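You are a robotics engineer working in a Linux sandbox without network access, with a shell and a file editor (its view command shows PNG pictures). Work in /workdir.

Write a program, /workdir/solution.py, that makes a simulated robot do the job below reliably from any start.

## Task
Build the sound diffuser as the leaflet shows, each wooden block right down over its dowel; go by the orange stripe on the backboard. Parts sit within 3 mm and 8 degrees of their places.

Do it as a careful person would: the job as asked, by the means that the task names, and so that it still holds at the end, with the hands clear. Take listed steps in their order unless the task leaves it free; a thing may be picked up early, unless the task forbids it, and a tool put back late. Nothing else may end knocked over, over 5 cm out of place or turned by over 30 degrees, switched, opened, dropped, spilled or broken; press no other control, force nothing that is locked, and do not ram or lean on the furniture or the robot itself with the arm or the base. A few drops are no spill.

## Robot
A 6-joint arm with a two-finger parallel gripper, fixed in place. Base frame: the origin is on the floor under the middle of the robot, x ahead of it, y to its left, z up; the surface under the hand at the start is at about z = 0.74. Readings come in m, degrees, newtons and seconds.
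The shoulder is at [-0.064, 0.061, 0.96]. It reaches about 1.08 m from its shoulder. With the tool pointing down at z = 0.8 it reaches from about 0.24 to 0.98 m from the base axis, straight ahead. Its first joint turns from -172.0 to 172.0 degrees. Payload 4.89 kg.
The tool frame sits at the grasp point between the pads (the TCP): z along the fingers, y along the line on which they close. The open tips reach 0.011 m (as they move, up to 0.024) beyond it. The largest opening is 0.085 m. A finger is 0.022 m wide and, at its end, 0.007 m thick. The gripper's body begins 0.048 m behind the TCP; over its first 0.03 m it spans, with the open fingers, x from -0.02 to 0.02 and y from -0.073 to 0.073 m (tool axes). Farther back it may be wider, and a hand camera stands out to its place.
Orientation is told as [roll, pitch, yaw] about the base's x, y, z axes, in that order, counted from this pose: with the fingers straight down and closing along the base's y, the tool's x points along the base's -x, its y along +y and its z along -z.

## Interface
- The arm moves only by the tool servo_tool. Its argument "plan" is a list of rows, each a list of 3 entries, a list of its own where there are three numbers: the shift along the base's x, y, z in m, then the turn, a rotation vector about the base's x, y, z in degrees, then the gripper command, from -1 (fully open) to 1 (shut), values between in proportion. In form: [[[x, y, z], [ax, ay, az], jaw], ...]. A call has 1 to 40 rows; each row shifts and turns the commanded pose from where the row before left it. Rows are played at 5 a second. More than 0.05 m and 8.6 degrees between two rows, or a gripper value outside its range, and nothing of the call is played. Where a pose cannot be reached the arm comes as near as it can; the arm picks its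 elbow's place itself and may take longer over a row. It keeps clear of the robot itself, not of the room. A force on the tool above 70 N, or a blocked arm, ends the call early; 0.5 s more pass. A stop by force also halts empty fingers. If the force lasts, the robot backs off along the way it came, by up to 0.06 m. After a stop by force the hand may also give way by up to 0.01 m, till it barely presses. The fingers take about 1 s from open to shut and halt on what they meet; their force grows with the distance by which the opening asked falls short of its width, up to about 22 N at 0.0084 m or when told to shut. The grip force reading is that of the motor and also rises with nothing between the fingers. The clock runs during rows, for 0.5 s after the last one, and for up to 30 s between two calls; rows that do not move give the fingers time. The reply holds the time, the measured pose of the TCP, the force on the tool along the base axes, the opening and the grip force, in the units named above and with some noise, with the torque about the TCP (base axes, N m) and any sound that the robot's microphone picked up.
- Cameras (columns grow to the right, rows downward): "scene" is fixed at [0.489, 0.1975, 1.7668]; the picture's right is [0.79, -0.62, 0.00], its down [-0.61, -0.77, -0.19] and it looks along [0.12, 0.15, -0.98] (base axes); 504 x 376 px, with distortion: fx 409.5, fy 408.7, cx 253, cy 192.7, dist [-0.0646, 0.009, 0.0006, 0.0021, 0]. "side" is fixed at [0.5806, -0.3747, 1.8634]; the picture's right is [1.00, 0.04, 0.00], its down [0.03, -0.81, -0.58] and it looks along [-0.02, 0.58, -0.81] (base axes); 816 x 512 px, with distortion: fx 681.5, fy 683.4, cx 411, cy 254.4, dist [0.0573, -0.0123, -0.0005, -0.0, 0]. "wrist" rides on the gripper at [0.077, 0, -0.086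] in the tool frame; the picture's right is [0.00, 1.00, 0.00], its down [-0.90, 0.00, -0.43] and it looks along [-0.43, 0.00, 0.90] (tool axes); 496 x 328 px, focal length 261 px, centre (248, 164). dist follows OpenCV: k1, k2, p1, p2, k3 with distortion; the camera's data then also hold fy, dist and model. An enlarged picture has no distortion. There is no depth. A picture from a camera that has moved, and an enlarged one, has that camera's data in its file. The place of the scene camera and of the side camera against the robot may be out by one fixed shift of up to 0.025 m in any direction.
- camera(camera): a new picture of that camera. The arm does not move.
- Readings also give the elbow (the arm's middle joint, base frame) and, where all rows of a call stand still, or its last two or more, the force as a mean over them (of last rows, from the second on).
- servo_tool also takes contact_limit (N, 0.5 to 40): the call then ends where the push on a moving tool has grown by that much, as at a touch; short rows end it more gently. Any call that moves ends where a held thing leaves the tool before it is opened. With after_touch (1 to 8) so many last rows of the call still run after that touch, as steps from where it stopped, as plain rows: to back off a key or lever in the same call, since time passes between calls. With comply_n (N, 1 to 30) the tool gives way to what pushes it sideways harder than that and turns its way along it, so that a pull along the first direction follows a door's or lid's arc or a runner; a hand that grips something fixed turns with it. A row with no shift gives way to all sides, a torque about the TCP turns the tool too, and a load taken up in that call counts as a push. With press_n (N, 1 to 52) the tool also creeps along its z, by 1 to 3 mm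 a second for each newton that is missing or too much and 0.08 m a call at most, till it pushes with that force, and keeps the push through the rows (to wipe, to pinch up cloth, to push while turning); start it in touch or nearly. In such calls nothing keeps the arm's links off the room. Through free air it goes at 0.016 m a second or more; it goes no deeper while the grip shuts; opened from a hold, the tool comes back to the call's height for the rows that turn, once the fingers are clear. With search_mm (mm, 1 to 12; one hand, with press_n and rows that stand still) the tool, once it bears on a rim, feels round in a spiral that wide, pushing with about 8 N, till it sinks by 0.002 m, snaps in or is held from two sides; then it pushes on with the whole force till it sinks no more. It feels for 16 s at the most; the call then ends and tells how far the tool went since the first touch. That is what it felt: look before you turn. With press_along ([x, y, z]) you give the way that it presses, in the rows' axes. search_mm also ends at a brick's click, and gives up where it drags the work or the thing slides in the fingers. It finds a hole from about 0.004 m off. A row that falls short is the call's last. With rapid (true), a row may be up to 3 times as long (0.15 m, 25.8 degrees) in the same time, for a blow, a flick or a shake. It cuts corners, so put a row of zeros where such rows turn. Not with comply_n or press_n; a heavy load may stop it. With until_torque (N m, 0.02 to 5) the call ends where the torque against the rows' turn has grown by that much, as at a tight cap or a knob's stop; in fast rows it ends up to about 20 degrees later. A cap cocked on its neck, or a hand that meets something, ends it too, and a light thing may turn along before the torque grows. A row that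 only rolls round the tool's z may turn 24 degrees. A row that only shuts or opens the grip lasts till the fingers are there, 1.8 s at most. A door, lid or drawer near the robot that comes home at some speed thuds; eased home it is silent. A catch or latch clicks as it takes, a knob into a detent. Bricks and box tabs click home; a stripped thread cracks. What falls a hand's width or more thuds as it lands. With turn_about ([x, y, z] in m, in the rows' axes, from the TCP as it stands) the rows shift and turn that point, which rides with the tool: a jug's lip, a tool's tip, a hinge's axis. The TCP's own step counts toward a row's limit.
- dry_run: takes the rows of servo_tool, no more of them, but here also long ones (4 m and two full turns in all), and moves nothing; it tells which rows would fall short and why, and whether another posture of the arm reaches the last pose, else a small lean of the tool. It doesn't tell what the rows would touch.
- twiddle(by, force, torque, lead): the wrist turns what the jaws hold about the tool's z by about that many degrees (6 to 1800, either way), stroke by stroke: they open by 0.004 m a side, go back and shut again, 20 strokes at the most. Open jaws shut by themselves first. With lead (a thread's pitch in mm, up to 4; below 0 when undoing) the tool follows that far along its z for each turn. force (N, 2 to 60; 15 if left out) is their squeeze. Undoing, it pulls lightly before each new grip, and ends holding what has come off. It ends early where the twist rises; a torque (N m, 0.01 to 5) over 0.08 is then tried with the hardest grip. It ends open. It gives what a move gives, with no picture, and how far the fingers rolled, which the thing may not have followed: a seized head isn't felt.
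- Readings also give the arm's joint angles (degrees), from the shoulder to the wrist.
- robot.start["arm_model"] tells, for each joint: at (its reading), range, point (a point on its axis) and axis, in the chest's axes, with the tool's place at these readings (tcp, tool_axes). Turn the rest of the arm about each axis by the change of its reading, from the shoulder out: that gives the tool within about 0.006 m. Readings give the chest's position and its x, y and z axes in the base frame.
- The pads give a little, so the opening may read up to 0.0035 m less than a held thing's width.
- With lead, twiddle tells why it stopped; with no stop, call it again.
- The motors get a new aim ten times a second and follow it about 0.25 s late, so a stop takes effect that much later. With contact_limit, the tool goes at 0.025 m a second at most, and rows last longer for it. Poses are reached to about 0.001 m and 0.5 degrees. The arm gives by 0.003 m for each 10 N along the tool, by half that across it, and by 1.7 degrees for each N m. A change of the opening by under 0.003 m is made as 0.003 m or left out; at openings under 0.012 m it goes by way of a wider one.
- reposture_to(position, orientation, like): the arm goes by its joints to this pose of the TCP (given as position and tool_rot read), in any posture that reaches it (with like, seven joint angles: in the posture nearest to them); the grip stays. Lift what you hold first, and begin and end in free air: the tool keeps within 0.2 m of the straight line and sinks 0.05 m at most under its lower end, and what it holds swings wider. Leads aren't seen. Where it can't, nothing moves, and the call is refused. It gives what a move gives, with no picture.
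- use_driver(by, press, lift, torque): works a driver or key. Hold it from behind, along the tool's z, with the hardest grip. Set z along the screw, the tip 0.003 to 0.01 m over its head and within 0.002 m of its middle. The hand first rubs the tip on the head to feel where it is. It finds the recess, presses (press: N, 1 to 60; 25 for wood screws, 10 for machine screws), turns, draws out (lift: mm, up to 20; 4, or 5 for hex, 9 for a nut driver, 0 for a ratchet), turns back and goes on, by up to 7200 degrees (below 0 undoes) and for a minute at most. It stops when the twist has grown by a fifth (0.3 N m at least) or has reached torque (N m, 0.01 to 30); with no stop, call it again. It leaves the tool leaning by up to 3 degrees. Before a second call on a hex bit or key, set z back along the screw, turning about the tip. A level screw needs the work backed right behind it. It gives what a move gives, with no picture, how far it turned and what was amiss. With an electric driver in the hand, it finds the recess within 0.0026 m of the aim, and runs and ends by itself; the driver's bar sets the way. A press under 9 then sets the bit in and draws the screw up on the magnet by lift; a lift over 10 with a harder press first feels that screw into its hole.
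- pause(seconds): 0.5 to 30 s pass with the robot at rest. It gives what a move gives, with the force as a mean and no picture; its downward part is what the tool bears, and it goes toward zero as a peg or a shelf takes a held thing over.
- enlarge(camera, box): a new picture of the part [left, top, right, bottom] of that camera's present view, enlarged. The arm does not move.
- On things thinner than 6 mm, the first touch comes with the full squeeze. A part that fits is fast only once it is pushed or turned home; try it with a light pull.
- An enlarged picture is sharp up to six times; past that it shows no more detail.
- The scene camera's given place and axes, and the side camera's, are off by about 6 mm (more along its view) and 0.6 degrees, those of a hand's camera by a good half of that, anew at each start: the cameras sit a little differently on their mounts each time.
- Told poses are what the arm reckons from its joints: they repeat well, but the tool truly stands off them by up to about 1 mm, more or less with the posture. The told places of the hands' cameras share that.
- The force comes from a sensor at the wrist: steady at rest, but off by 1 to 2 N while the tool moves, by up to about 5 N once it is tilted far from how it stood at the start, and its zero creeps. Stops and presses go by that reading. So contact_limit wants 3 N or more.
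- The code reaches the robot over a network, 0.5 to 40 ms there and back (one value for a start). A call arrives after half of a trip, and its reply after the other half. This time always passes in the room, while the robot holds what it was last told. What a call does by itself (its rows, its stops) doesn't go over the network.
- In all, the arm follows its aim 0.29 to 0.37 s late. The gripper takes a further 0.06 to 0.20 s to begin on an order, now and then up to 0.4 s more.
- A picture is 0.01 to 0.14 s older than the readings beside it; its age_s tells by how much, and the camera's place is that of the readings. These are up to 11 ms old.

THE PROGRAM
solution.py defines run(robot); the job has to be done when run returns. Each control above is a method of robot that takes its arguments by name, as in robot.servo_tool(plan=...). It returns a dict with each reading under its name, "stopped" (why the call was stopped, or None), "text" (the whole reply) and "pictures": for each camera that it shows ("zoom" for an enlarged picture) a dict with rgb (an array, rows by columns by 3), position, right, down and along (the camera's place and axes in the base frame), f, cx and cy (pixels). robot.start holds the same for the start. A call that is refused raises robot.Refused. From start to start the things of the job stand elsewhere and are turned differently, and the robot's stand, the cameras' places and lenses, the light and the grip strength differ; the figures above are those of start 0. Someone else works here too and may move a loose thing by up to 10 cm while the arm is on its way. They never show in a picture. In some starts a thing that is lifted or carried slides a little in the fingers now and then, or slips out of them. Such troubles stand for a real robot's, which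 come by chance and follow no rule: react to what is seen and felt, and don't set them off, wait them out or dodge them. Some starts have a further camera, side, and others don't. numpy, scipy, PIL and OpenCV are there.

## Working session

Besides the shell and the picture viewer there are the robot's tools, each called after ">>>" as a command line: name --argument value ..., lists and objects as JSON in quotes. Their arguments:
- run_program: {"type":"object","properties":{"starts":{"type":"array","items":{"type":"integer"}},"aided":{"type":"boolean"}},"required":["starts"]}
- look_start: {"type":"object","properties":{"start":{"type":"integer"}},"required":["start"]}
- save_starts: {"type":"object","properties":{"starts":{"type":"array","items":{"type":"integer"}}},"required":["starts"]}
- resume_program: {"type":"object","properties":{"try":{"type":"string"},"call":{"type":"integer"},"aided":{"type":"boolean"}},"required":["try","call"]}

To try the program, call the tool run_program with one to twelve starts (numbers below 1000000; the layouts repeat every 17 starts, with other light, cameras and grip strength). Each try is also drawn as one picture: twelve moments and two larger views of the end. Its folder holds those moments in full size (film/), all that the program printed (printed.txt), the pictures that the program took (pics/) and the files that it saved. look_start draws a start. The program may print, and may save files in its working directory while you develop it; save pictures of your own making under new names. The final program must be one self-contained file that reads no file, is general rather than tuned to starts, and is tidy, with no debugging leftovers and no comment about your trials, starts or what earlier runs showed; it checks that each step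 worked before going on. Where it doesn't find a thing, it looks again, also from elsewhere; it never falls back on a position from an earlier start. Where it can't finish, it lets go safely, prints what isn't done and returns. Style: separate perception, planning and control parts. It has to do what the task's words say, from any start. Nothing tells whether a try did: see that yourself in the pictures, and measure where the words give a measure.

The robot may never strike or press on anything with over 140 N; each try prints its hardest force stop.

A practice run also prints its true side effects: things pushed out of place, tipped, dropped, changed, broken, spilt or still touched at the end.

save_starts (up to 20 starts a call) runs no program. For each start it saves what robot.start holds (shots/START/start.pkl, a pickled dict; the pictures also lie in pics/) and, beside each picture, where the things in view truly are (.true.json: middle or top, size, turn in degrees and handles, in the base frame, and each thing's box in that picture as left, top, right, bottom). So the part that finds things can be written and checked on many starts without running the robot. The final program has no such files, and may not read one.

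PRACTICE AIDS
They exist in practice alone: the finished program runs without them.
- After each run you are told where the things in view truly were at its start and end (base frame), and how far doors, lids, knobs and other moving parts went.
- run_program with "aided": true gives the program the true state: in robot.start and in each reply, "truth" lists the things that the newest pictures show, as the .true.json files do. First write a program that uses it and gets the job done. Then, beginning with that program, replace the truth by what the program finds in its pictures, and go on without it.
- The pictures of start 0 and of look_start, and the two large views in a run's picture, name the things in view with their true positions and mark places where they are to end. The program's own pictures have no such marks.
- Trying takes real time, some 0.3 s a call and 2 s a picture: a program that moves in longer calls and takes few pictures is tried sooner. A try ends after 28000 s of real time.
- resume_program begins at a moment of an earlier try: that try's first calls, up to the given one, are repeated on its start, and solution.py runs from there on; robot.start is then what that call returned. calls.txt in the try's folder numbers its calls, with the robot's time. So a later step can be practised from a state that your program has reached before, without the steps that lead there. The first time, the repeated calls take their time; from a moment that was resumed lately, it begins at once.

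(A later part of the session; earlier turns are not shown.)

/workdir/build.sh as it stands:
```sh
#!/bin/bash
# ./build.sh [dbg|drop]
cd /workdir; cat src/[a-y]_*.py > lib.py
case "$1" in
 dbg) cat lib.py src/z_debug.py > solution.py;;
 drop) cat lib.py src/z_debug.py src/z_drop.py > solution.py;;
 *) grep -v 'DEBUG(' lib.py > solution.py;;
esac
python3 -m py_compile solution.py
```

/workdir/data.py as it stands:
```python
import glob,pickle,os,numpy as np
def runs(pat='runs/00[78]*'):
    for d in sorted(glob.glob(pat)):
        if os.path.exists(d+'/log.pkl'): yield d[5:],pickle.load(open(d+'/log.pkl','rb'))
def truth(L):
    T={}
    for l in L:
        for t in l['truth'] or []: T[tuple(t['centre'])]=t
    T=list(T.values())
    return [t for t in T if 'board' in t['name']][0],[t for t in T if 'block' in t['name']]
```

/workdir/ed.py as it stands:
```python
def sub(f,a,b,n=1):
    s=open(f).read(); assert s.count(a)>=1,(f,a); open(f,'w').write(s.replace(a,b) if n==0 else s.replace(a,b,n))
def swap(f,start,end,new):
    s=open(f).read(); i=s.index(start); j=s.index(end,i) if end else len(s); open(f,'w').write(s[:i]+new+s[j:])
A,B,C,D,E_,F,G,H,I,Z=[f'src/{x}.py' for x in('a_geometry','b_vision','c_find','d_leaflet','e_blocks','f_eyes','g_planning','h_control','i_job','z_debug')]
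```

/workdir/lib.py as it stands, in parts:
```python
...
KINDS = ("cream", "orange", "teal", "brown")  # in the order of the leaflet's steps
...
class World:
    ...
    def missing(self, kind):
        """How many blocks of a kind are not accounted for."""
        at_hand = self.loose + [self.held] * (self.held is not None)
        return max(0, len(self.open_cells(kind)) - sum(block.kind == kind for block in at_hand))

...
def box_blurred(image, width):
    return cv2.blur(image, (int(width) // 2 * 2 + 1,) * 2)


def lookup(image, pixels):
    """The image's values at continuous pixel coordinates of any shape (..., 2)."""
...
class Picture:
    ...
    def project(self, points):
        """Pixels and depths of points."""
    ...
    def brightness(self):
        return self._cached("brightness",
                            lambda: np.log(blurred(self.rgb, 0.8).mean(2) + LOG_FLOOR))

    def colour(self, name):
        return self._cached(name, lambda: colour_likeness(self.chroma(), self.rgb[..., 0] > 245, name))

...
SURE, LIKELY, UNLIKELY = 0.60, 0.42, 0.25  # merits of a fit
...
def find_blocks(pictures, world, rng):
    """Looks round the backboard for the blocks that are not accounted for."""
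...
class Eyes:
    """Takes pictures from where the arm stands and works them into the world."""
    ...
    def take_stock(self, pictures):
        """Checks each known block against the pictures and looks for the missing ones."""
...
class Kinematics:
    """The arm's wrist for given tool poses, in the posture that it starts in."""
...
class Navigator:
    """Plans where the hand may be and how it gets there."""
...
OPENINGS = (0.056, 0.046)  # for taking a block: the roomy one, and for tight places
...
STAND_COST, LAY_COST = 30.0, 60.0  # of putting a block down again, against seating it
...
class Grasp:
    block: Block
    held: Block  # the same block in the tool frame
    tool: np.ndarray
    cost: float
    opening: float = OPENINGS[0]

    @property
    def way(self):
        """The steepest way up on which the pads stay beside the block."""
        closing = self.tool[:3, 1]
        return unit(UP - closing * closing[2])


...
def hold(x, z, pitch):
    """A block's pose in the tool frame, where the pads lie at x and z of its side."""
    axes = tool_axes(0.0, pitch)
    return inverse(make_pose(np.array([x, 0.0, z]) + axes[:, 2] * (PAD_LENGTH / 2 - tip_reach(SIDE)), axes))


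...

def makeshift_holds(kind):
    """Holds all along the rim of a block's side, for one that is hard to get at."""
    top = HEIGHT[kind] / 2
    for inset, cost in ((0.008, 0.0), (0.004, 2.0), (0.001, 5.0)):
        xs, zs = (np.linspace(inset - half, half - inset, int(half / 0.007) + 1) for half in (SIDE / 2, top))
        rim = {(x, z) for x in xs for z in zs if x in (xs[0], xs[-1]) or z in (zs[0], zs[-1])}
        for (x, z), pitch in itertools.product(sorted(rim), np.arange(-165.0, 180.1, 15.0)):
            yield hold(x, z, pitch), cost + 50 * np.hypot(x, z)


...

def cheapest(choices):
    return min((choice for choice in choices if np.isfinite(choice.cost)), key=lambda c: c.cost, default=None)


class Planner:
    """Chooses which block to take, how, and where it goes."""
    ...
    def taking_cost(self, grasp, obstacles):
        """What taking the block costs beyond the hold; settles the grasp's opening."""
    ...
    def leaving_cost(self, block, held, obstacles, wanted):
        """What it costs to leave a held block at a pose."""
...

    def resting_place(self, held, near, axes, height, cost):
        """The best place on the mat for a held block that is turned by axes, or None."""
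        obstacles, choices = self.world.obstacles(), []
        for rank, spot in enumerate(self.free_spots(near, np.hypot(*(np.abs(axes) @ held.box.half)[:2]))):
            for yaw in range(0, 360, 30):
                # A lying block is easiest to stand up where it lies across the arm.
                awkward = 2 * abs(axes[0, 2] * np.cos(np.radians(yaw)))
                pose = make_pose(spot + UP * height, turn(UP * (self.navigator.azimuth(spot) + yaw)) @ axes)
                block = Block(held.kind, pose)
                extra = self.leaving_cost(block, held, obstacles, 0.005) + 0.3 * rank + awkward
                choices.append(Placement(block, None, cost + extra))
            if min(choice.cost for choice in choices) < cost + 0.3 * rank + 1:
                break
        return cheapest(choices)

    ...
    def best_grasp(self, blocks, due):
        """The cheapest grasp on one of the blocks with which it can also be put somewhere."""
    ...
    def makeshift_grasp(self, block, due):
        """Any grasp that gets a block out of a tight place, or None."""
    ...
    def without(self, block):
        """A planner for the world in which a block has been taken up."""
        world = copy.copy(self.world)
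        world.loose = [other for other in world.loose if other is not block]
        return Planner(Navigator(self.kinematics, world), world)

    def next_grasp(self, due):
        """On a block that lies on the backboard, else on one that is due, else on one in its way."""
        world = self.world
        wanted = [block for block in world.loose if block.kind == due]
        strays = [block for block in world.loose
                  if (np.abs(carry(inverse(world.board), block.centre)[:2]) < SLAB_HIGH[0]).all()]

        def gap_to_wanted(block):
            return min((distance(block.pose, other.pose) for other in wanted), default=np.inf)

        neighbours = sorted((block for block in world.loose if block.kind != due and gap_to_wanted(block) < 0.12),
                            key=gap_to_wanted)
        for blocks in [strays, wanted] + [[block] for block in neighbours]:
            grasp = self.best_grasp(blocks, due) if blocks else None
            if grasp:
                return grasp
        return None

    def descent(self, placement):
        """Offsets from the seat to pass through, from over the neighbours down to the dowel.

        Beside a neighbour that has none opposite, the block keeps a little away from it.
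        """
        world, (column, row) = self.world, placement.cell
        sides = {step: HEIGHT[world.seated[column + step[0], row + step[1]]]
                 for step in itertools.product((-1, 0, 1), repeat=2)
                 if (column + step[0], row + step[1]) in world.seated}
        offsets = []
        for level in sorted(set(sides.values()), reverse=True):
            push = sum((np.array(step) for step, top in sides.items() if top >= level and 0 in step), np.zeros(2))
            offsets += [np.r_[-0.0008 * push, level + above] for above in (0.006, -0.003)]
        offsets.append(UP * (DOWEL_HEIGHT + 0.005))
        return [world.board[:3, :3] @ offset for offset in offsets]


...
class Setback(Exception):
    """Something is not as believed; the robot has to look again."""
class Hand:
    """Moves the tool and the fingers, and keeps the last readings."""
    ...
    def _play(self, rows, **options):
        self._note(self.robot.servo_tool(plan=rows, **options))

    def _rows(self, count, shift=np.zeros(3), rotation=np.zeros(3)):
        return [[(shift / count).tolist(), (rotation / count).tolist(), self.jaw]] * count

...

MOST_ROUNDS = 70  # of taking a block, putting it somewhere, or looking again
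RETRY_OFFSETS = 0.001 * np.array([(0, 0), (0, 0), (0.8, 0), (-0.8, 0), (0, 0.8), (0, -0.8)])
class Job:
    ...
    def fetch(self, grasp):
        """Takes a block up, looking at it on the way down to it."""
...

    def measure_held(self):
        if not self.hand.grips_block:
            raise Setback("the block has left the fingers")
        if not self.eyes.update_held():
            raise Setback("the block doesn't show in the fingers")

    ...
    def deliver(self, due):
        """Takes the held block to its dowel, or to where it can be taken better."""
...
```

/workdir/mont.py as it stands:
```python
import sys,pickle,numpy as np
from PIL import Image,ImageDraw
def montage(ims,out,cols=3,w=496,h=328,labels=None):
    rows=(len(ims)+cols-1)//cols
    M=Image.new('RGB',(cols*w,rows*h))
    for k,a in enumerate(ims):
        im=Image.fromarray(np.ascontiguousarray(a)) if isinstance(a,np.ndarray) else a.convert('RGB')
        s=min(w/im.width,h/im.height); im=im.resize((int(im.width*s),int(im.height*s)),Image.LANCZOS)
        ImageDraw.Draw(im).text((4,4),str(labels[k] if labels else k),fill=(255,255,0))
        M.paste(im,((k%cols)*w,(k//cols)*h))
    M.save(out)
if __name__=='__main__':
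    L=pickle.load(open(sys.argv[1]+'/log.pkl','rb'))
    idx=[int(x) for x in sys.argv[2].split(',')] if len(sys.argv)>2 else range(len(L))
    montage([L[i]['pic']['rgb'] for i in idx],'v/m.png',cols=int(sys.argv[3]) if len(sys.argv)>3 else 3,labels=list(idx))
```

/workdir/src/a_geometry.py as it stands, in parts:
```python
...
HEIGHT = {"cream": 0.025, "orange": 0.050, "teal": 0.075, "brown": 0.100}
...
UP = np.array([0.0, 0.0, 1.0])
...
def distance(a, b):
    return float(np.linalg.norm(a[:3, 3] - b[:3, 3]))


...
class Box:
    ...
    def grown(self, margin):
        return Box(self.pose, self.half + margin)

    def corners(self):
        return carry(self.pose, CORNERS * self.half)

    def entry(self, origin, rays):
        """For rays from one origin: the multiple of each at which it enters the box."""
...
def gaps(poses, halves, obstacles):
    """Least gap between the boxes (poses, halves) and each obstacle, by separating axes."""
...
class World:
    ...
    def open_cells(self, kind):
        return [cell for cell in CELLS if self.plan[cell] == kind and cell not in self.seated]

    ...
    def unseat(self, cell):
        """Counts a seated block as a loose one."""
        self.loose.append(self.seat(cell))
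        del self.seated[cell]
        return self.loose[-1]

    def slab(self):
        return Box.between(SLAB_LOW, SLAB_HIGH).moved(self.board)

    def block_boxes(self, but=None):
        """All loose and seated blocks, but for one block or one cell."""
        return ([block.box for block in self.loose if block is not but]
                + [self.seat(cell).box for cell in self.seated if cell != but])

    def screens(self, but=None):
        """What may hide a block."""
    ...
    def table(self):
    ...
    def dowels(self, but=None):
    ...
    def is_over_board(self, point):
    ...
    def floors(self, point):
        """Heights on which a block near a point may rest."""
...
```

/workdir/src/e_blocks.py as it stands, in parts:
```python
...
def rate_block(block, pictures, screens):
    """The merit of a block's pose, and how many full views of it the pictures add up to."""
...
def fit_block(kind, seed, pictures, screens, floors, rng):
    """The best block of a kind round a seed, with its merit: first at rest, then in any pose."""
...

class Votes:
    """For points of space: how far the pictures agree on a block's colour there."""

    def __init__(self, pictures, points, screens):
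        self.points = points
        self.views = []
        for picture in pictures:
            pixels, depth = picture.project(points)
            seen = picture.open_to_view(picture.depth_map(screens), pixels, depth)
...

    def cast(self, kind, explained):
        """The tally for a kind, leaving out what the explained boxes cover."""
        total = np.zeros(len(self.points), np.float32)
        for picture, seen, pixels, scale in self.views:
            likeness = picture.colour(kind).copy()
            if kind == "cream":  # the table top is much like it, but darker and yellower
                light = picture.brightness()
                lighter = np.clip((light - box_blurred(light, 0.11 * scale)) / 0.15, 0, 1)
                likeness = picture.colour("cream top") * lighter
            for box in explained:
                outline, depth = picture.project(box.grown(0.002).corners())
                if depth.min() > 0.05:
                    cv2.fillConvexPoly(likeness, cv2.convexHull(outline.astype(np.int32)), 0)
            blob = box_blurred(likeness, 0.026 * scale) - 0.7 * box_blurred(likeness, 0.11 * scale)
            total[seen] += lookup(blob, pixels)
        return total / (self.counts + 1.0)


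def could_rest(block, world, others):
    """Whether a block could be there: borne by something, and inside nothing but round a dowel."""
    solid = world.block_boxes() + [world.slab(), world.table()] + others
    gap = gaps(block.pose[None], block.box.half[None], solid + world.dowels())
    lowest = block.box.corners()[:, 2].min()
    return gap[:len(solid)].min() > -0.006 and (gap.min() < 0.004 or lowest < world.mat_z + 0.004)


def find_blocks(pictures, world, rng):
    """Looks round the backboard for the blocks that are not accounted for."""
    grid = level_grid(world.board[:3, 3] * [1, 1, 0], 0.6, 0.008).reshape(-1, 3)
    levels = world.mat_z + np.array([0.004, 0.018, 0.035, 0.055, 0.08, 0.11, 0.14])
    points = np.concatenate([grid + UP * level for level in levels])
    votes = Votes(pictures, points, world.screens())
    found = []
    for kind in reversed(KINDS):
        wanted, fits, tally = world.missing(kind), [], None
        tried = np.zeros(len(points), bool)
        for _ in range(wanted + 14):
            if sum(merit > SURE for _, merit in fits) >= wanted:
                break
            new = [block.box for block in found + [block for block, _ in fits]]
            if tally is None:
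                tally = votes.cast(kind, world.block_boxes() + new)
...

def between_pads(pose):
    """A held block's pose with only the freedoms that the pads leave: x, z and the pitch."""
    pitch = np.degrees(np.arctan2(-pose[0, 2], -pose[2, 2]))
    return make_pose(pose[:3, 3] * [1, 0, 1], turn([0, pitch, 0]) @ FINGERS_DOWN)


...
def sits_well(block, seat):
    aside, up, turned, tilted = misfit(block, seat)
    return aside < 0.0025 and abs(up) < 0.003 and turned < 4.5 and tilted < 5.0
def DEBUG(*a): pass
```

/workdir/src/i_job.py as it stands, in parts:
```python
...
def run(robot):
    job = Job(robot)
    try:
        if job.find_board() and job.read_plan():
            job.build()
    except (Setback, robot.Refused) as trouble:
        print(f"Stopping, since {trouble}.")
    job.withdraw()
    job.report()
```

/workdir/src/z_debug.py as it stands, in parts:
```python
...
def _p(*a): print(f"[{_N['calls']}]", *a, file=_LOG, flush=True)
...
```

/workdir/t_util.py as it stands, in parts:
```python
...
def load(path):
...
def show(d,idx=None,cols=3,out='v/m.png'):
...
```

```bash
cd /workdir; python3 - <<'E'
from ed import *
sub(E_,'abs(up) < 0.003 and turned < 4.5','abs(up) < 0.004 and turned < 3.5')
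sub(G,'''                # A lying block is easiest to stand up where it lies across the arm.
                awkward = 2 * abs(axes[0, 2] * np.cos(np.radians(yaw)))
''','')
sub(G,'''                extra = self.leaving_cost(block, held, obstacles, 0.005) + 0.3 * rank + awkward
''','''                extra = self.leaving_cost(block, held, obstacles, 0.005) + 0.3 * rank
                if np.isfinite(extra) and abs(block.tilt - 90) < 1:
                    extra += self.standing_up_cost(block, obstacles)
''')
sub(G,'''    def resting_place(self''','''    def standing_up_cost(self, block, obstacles):
        """What it costs to take a lying block so that it can be stood up."""
        grasps = self.grasps(block, slanting_holds)
        return min([self.taking_cost(grasp, obstacles) for grasp in grasps] + [STAND_COST])

    def resting_place(self''')
sub(G,'''def makeshift_holds(kind):''','''def slanting_holds(kind):
    """Holds that serve a block both lying and standing."""
    return [(hold(0.0, HEIGHT[kind] / 2 - 0.009, pitch), 0.0) for pitch in (-45.0, 45.0)]


def makeshift_holds(kind):''')
swap(G,'    def next_grasp','    def descent','''    def first_grasp(self, blocks, due):
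        """A good grasp on one of the blocks, else a makeshift one, or None."""
        if not blocks:
            return None
        makeshifts = (self.makeshift_grasp(block, due) for block in blocks)
        return self.best_grasp(blocks, due) or next(filter(None, makeshifts), None)

    def next_grasp(self, due):
        """On a block that lies on the backboard, else on one that is due, else on one in its way."""
        world = self.world
        strays = [block for block in world.loose if world.is_over_board(block.centre)]
        has_room = any(map(self.cell_is_clear, world.open_cells(due)))
        wanted = [block for block in world.loose if block.kind == due and has_room]
        others = [block for block in world.loose if block.kind != due]
        in_the_way = nearest_first(others, wanted or [world.seat(cell) for cell in world.open_cells(due)], 0.12)
        for blocks in [strays, wanted] + [[block] for block in in_the_way]:
            grasp = self.first_grasp(blocks, due)
            if grasp:
                return grasp
        return None

    def clearing_grasp(self):
        """On a seated block that hems in one that lies on the backboard: its cell and the grasp, or None."""
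        world = self.world
        strays = [block for block in world.loose if world.is_over_board(block.centre)]
        cells = {world.seat(cell): cell for cell in world.seated}
        for seat in nearest_first(cells, strays, 0.075):
            trial = copy.copy(world)
            trial.seated = {cell: kind for cell, kind in world.seated.items() if cell != cells[seat]}
            trial.loose = world.loose + [seat]
            grasp = Planner(Navigator(self.kinematics, trial), trial).best_grasp([seat], None)
            if grasp:
                return cells[seat], grasp
        return None

''')
sub(G,'''def cheapest(choices):''','''def nearest_first(blocks, targets, limit):
    """Those of the blocks that are within a limit of one of the targets."""
    def gap(block):
        return min((distance(block.pose, target.pose) for target in targets), default=np.inf)

    return sorted((block for block in blocks if gap(block) < limit), key=gap)


def cheapest(choices):''')
E
grep -n "def step" -A22 src/i_job.py
```

```text
272:    def step(self):
273-        """Does the next thing. Tells whether anything is left to do."""
274-        world, due = self.world, self.due_kind()
275-        if world.held:
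276-            self.deliver(due)
277-        elif due is None:
278-            return not self.inspect()
279-        else:
280-            self.rise()
281-            grasp = self.planner.next_grasp(due)
282-            if grasp is None:
283-                self.survey()
284-                grasp = self.planner.next_grasp(due)
285-            if grasp is None:
286-                self.given_up.add(due)
287-            else:
288-                self.fetch(grasp)
289-        return True
290-
291-    def recover(self):
292-        """Backs off upward, opens empty fingers and looks at everything again."""
293-        hand = self.hand
294-        if self.world.held and not hand.grips_block:
```

```bash
cd /workdir; python3 - <<'E'
from ed import *
swap(G,'    def next_grasp','    def descent','''    def clearing_grasp(self, strays):
        """On a seated block without which one of the strays can be taken, or None."""
        cells = {self.world.seat(cell): cell for cell in self.world.seated}
        for seat in nearest_first(cells, strays, 0.09):
            world = copy.copy(self.world)
            world.seated = {cell: kind for cell, kind in world.seated.items() if cell != cells[seat]}
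            world.loose = world.loose + [seat]
            planner = Planner(Navigator(self.kinematics, world), world)
            grasp = planner.without(seat).first_grasp(strays, None) and planner.best_grasp([seat], None)
            if grasp:
                grasp.cell = cells[seat]
                return grasp
        return None

    def next_grasp(self, due):
        """On a block that lies on the backboard, else on one that is due, else on one in its way."""
        world = self.world
        strays = [block for block in world.loose if world.is_over_board(block.centre)]
        has_room = any(map(self.cell_is_clear, world.open_cells(due)))
        wanted = [block for block in world.loose if block.kind == due and has_room]
        others = [block for block in world.loose if block.kind != due]
        in_the_way = nearest_first(others, wanted or [world.seat(cell) for cell in world.open_cells(due)], 0.12)
        return (self.first_grasp(strays, due) or self.clearing_grasp(strays) or self.first_grasp(wanted, due)
                or next(filter(None, (self.first_grasp([block], due) for block in in_the_way)), None))

''')
sub(G,'''    opening: float = OPENINGS[0]
''','''    opening: float = OPENINGS[0]
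    cell: tuple = None  # where a seated block is taken off again
''')
sub(I,'''                self.given_up.add(due)
            else:
                self.fetch(grasp)
''','''                self.given_up.add(due)
            elif grasp.cell:
                self.take_off(grasp)
            else:
                self.fetch(grasp)
''')
sub(I,'''    def measure_held(self):''','''    def take_off(self, grasp):
        """Takes a seated block off its dowel and puts it aside."""
        grasp.block = self.world.unseat(grasp.cell)
        self.fetch(grasp)
        if self.world.held:
            self.deliver(due=None)

    def measure_held(self):''')
sub(I,'MOST_ROUNDS = 70','MOST_ROUNDS = 110')
E
cat > src/z_drop.py <<'E'

_DROP = np.random.default_rng(int(time.time() * 1000) % 2**32); _carry, _play = Job.carry_over, Hand._play
def _c(s, tool):
    if _DROP.random() < 0.3 and _N.setdefault("drops", 0) < 6:
        _N["drops"] += 1
        def play(h, rows, **k):
            Hand._play = _play
            n = int(_DROP.integers(len(rows) // 2 if _DROP.random() < 0.6 else 1, max(len(rows) - 3, 2))); h.jaw = -0.15
            _p("FORCED DROP", s.world.held.kind, n, len(rows))
            _play(h, rows[:n] + [[r[0], r[1], h.jaw] for r in rows[n:n + 3]] + h._rows(4))
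            raise Setback("dropped on purpose")
        Hand._play = play
    _carry(s, tool)
Job.carry_over = _c
E
./build.sh drop; cat > t_stock.py <<'E'
from t_util import *
import lib,sys,time
lib.DEBUG=lambda *a: print(*a) if a[0]=='makeshift' else 0
for path,seat in (('runs/014_start21/d15',{(1,2):'orange'}),('runs/014_start20/d09',{}),('runs/014_start17/d09',{})):
    d=load(path); w=d['world']; w.seated.update(seat)
    e=Eyes.__new__(Eyes); e.world=w; e.rng=np.random.default_rng(0)
    t=time.process_time(); e.take_stock(d['pics']); print(path,len(w.seated),[w.missing(k) for k in KINDS],[(b.kind,b.centre,b.tilt) for b in w.loose if w.is_over_board(b.centre)],time.process_time()-t)
    pl=Planner(Navigator(Kinematics(d['start']),w),w); due=next(k for k in KINDS if w.open_cells(k))
    t=time.process_time(); g=pl.next_grasp(due); print(due,g.block.kind,g.block.centre,g.cost,g.cell,time.process_time()-t)
    g=pl.clearing_grasp([b for b in w.loose if w.is_over_board(b.centre)]); print(g and g.cell)
d=load('runs/014_start30/d22'); 
E
ls runs/014_start30/*.pkl | tail -4; python3 t_stock.py
```

```text
runs/014_start30/d22_setback.pkl
runs/014_start30/d23_survey.pkl
runs/014_start30/d24_setback.pkl
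runs/014_start30/held.pkl
runs/014_start21/d15 10 [0, 0, 1, 0] [] 10.027134708
teal teal [0.53 0.63 0.79] 2.291933050822931e-06 None 0.06869640200000049
None
runs/014_start20/d09 4 [0, 0, 0, 0] [] 3.9294703780000013
orange orange [0.81 0.33 0.78] 2.291933050822931e-06 None 0.28698265199999895
None
runs/014_start17/d09 4 [0, 0, 0, 0] [('orange', array([0.6 , 0.43, 0.8 ]), 75.26974901166284)] 3.305666748000002
makeshift orange 420 [np.float64(4.5), np.float64(4.5), np.float64(5.2), np.float64(5.2), np.float64(6.0)] 44
orange orange [0.6  0.43 0.8 ] 4.4523044478490785 None 0.9627026410000035
makeshift orange 420 [np.float64(4.5), np.float64(4.5), np.float64(5.2), np.float64(5.2), np.float64(6.0)] 44
None
```

```bash
cd /workdir; cat > t_stock.py <<'E'
from t_util import *
import lib,sys,time
def dbg(tag,*a):
    if tag=='seed': print(a[0],a[1]*1000,f'{a[2]:.2f}',a[3].centre*1000,f'tilt{a[3].tilt:.0f} m{a[4]:.2f}')
    if tag=='plan': print('plan',a[1])
lib.DEBUG=dbg
d=load('runs/014_start21/d15'); w=d['world']; w.seated.update({(1,2):'orange'})
print([ (t['centre'],t['tilt'],t['size']) for t in d['truth'] if t['centre'][2]>.83])
find_blocks(d['pics'],w,np.random.default_rng(0))
d=load('runs/014_start17/d09'); w=d['world']
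pl=Planner(Navigator(Kinematics(d['start']),w),w)
print(pl.clearing_grasp([b for b in w.loose if w.is_over_board(b.centre)]))
E
python3 t_stock.py
```

```text
[([0.592, 0.546, 0.853], 63, [0.038, 0.038, 0.075]), ([0.651, 0.486, 0.862], 0, [0.038, 0.038, 0.075]), ([0.652, 0.487, 0.882], 0, [0.038, 0.038, 0.075]), ([0.595, 0.6, 0.861], 1, [0.038, 0.038, 0.075]), ([0.596, 0.601, 0.883], 0, [0.038, 0.038, 0.075]), ([0.69, 0.409, 0.869], 0, [0.038, 0.038, 0.05]), ([0.694, 0.489, 0.865], 68, [0.038, 0.038, 0.05]), ([0.652, 0.543, 0.837], 1, [0.038, 0.038, 0.025]), ([0.595, 0.486, 0.849], 1, [0.038, 0.038, 0.05])]
teal [315.44 835.02 754.57] 0.54 [321.43 855.18 754.26] tilt79 m0.33
teal [315.44 819.02 785.57] 0.53 [319.51 852.61 789.96] tilt80 m0.27
teal [331.44 859.02 754.57] 0.51 [321.93 855.71 751.69] tilt74 m0.34
teal [219.44 843.02 754.57] 0.51 [211.26 861.08 724.81] tilt39 m0.30
teal [235.44 827.02 785.57] 0.48 [238.98 847.88 774.16] tilt88 m0.31
teal [339.44 883.02 754.57] 0.47 [320.56 879.18 759.84] tilt89 m0.27
teal [331.44 843.02 785.57] 0.47 [322.03 857.62 751.36] tilt82 m0.33
teal [291.44 843.02 754.57] 0.47 [321.29 856.86 752.95] tilt83 m0.32
teal [315.44 803.02 830.57] 0.46 [304.57 814.41 833.78] tilt9 m0.24
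teal [203.44 867.02 754.57] 0.45 [231.1  862.23 741.68] tilt73 m0.28
teal [243.44 811.02 830.57] 0.44 [231.37 836.   784.32] tilt16 m0.31
teal [ 243.44 1059.02  754.57] 0.42 [ 269.97 1046.83  751.31] tilt64 m0.28
teal [235.44 915.02 830.57] 0.42 [258.77 902.57 791.87] tilt6 m0.25
teal [307.44 867.02 754.57] 0.42 [321.85 855.43 753.19] tilt75 m0.33
teal [227.44 867.02 754.57] 0.41 [230.84 862.88 747.13] tilt64 m0.31
plan 35.20296906042151
plan inf
plan inf
plan inf
None
```

```bash
cd /workdir; python3 - <<'E'
from ed import *
swap(E_,'    def cast(self, kind','def could_rest','''    def cast(self, kind, known):
        """The tally for a kind, leaving out what the known blocks explain."""
        total = np.zeros(len(self.points), np.float32)
        for picture, seen, pixels, scale in self.views:
            likeness = picture.colour(kind)
            if kind == "cream":  # the table top is much like it, but darker and yellower
                light = picture.brightness()
                lighter = np.clip((light - box_blurred(light, 0.11 * scale)) / 0.15, 0, 1)
                likeness = picture.colour("cream top") * lighter
            for name in KINDS:
                covered = silhouettes(picture, [block.box.grown(0.002) for block in known if block.kind == name])
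                likeness = likeness * (1 - covered * (1.0 if name == kind else picture.colour(name)))
            blob = box_blurred(likeness, 0.026 * scale) - 0.7 * box_blurred(likeness, 0.11 * scale)
            total[seen] += lookup(blob, pixels)
        return total / (self.counts + 1.0)


''')
sub(E_,'class Votes:','''def silhouettes(picture, boxes):
    mask = np.zeros(picture.rgb.shape[:2], np.float32)
    for box in boxes:
        outline, depth = picture.project(box.corners())
        if depth.min() > 0.05:
            cv2.fillConvexPoly(mask, cv2.convexHull(outline.astype(np.int32)), 1.0)
    return mask


class Votes:''')
swap(E_,'    found = []\n    for kind in reversed','def between_pads','''    known, found = world.loose + [world.seat(cell) for cell in world.seated], []
    for kind in reversed(KINDS):
        wanted, fits, tally = world.missing(kind), [], None
        hope = np.ones(len(points))
        for _ in range(wanted + 14):
            if sum(merit > SURE for _, merit in fits) >= wanted:
                break
            new = found + [block for block, _ in fits]
            if tally is None:
                tally = votes.cast(kind, known + new)
            best = np.argmax(hope * tally)
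            if hope[best] * tally[best] < 0.06:
                break
            boxes = [block.box for block in new]
            block, merit = fit_block(kind, points[best], pictures, world.screens() + boxes,
                                     world.floors(points[best]), rng)
            DEBUG("seed", kind, points[best], tally[best], block, merit)
            apart = np.linalg.norm((points - points[best]) * [1, 1, 0.6], axis=1)
            hope[apart < 0.024] = 0.0
            phantom = merit < SURE and any(distance(block.pose, pose) < 0.015 for pose in world.vacated)
            if merit > LIKELY and not phantom and could_rest(block, world, boxes):
                fits.append((block, merit))
                tally = None
            else:
                hope[apart < 0.09] *= 0.75
        found += [block for block, _ in sorted(fits, key=lambda fit: -fit[1])[:wanted]]
    return found


''')
E
./build.sh drop; python3 t_stock.py; ls t_*.py; cat t_resurvey.py 2>/dev/null | head -40
```

```text
[([0.592, 0.546, 0.853], 63, [0.038, 0.038, 0.075]), ([0.651, 0.486, 0.862], 0, [0.038, 0.038, 0.075]), ([0.652, 0.487, 0.882], 0, [0.038, 0.038, 0.075]), ([0.595, 0.6, 0.861], 1, [0.038, 0.038, 0.075]), ([0.596, 0.601, 0.883], 0, [0.038, 0.038, 0.075]), ([0.69, 0.409, 0.869], 0, [0.038, 0.038, 0.05]), ([0.694, 0.489, 0.865], 68, [0.038, 0.038, 0.05]), ([0.652, 0.543, 0.837], 1, [0.038, 0.038, 0.025]), ([0.595, 0.486, 0.849], 1, [0.038, 0.038, 0.05])]
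teal [595.44 531.02 830.57] 0.61 [592.5  546.74 853.04] tilt63 m0.77
plan 35.20296906042151
plan inf
plan inf
plan inf
None
t_24.py
t_casts.py
t_g17.py
t_spot2.py
t_stock.py
t_util.py
```

```bash
cd /workdir; cat > t_resurvey.py <<'E'
from t_util import *
import lib,sys,time
F=sorted(glob.glob(sys.argv[2] if len(sys.argv)>2 else 'runs/01[34]*/d*_survey.pkl'))[int(sys.argv[1])::2]
for f in F:
    d=load(f[:-4]); w=d['world']; old=w.loose
    if any(map(w.missing,KINDS)) or not old or len(d['pics'])>12: continue
    w.loose=[]; t=time.process_time()
    new=find_blocks(d['pics'],w,np.random.default_rng(1))
    miss=[(b.kind,b.centre,round(b.tilt)) for b in old if not any(n.kind==b.kind and distance(n.pose,b.pose)<.004 for n in new)]
    extra=[(b.kind,b.centre,round(b.tilt)) for b in new if not any(n.kind==b.kind and distance(n.pose,b.pose)<.004 for n in old)]
    print(f[5:22],len(old),f'{time.process_time()-t:.0f}s',*(['MISS',miss,'EXTRA',extra] if miss or extra else []),flush=True)
E
export OMP_NUM_THREADS=1; (python3 t_resurvey.py 0 > v/s0.txt & python3 t_resurvey.py 1 > v/s1.txt; wait); cat v/s0.txt v/s1.txt | wc -l; grep -h MISS v/s0.txt v/s1.txt; cat v/s?.txt | awk '{print $3}' | sort -n | tail -3
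```

```text
60
013_start10/d01_s 16 10s MISS [('brown', array([0.53, 0.64, 0.8 ]), 0)] EXTRA [('brown', array([0.88, 0.51, 0.76]), 89)]
9s
9s
10s
```

```bash
cd /workdir; cat > t_one.py <<'E'
from t_util import *
import lib,sys,time
def dbg(tag,*a):
    if tag=='seed' and a[0]==sys.argv[2]: print(a[0],a[1]*1000,f'{a[2]:.2f}',a[3].centre*1000,f'tilt{a[3].tilt:.0f} m{a[4]:.2f}')
lib.DEBUG=dbg
d=load(sys.argv[1]); w=d['world']; w.loose=[]
w.loose=find_blocks(d['pics'],w,np.random.default_rng(1))
show(d,[1,2,3,4,6,7])
E
python3 t_one.py runs/013_start10/d01 brown; grep "seed brown" runs/013_start10/dbg.txt | head -8
```

```text
brown [842.75 310.02 755.61] 0.66 [835.41 302.95 802.61] tilt0 m0.73
brown [538.75 638.02 831.61] 0.60 [532.4  642.39 802.41] tilt0 m0.59
brown [498.75 686.02 831.61] 0.61 [492.78 689.21 802.54] tilt1 m0.62
brown [882.75 254.02 831.61] 0.59 [886.02 249.26 803.27] tilt1 m0.71
brown [786.75 614.02 831.61] 0.44 [763.14 623.21 756.75] tilt97 m0.12
brown [226.75 822.02 806.61] 0.36 [189.26 837.07 810.65] tilt29 m0.36
brown [834.75 510.02 786.61] 0.36 [878.92 505.7  762.76] tilt89 m0.77
[49] seed brown [842.75 310.02 755.61] v0.65 m0.73 tilt0 err[ 1.41 -0.05  1.61] tilt0
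[49] seed brown [538.75 638.02 831.61] v0.60 m0.59 tilt0 err[ 40.37 -46.64   1.37] tilt0
[49] seed brown [498.75 686.02 831.61] v0.61 m0.62 tilt1 err[0.78 0.21 1.54] tilt0
[49] seed brown [882.75 254.02 831.61] v0.58 m0.71 tilt1 err[1.02 0.26 2.27] tilt0
[49] seed brown [786.75 614.02 831.61] v0.44 m0.09 tilt94 err[229.84  57.63 -20.44] tilt0
[49] seed brown [730.75 630.02 786.61] v0.39 m0.10 tilt93 err[219.62  71.38 -20.52] tilt0
[49] seed brown [226.75 822.02 806.61] v0.36 m0.11 tilt1 err[-208.24  143.1    13.58] tilt0
[49] seed brown [834.75 510.02 786.61] v0.36 m0.39 tilt47 err[ 24.99 236.96 -25.18] tilt0
```

View /workdir/v/m.png

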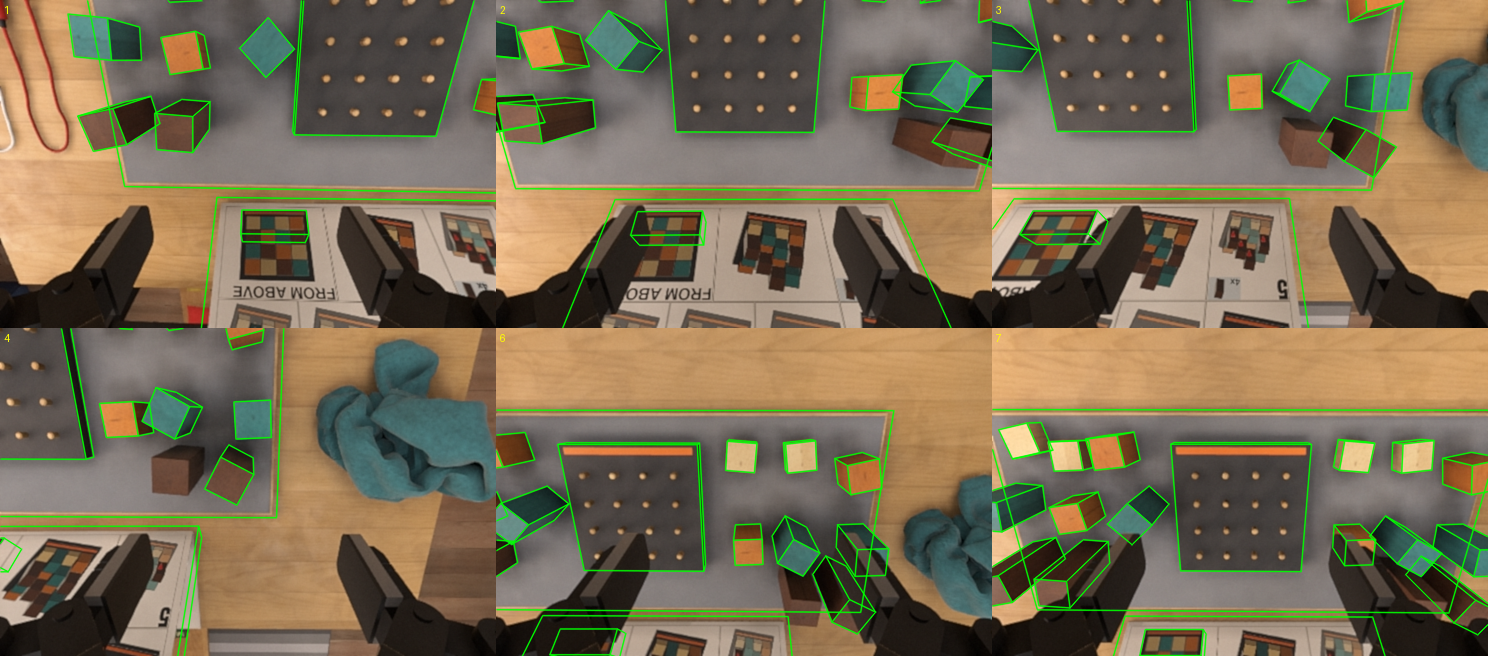

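```bash
cd /workdir; python3 - <<'E'
from ed import *
swap(E_,'def could_rest','def find_blocks','''def could_rest(block, world, others):
    """Whether a block could be there: in the open, borne by something, and inside nothing."""
    solid = world.block_boxes() + [world.slab(), world.table()] + others
    gap = gaps(block.pose[None], block.box.half[None], solid + world.dowels())
    borne = gap.min() < 0.004 or block.box.corners()[:, 2].min() < world.mat_z + 0.004
    behind_leaflet = np.isfinite(world.leaflet.entry(block.centre, UP[None])[0])
    return borne and gap[:len(solid)].min() > -0.006 and not behind_leaflet


''')
sub(E_,'''            block, merit = fit_block(kind, points[best], pictures, world.screens() + boxes,
                                     world.floors(points[best]), rng)
''','''            screens = world.screens() + boxes
            block, merit = fit_block(kind, points[best], pictures, screens, world.floors(points[best]), rng)
            merit *= min(1.0, rate_block(block, pictures, screens)[1] / 1.2)
''')
E
./build.sh drop; python3 t_one.py runs/013_start10/d01 brown; export OMP_NUM_THREADS=1; (python3 t_resurvey.py 0 > v/s0.txt & python3 t_resurvey.py 1 > v/s1.txt; wait); cat v/s0.txt v/s1.txt | wc -l; grep -h MISS v/s0.txt v/s1.txt; rm -rf runs/014*/pics
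```

```text
brown [842.75 310.02 755.61] 0.66 [835.41 302.95 802.61] tilt0 m0.73
brown [538.75 638.02 831.61] 0.60 [532.4  642.39 802.41] tilt0 m0.59
brown [498.75 686.02 831.61] 0.61 [492.78 689.21 802.54] tilt1 m0.62
brown [882.75 254.02 831.61] 0.59 [886.02 249.26 803.27] tilt1 m0.71
brown [786.75 614.02 831.61] 0.44 [763.14 623.21 756.75] tilt97 m0.12
brown [226.75 822.02 806.61] 0.36 [189.26 837.07 810.65] tilt29 m0.13
brown [834.75 510.02 786.61] 0.36 [878.92 505.7  762.76] tilt89 m0.77
brown [690.75 614.02 891.61] 0.33 [673.34 609.87 887.76] tilt30 m0.26
brown [690.75 694.02 806.61] 0.31 [674.54 697.89 756.44] tilt73 m0.17
brown [530.75 910.02 891.61] 0.31 [529.62 929.85 797.98] tilt3 m0.05
brown [ 570.75 1006.02  806.61] 0.30 [ 571.29 1035.22  779.61] tilt78 m0.16
brown [610.75 294.02 769.61] 0.29 [599.19 327.33 772.07] tilt88 m0.18
brown [506.75 398.02 769.61] 0.29 [541.26 384.32 777.81] tilt87 m0.21
brown [1026.75  -41.98  755.61] 0.29 [1032.61  -61.4   784.76] tilt12 m0.21
brown [330.75 918.02 806.61] 0.29 [336.79 926.09 815.42] tilt39 m0.19
brown [ 58.75 686.02 769.61] 0.28 [ 60.75 696.44 772.34] tilt67 m0.16
brown [978.75  30.02 861.61] 0.27 [971.13  17.16 890.72] tilt51 m0.15
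brown [354.75 846.02 891.61] 0.27 [363.46 851.87 906.31] tilt42 m0.22
60
```

```bash
cd /workdir; python3 - <<'E'
from ed import *
sub(I,'''    except (Setback, robot.Refused) as trouble:
        print(f"Stopping, since {trouble}.")
''','''    except Exception as trouble:  # whatever it is, the hand has to let go and get clear
        print(f"Stopping: {trouble!r}.")
        DEBUG("crash", __import__("traceback").format_exc())
''')
E
./build.sh drop
```

```text
(no output)
```

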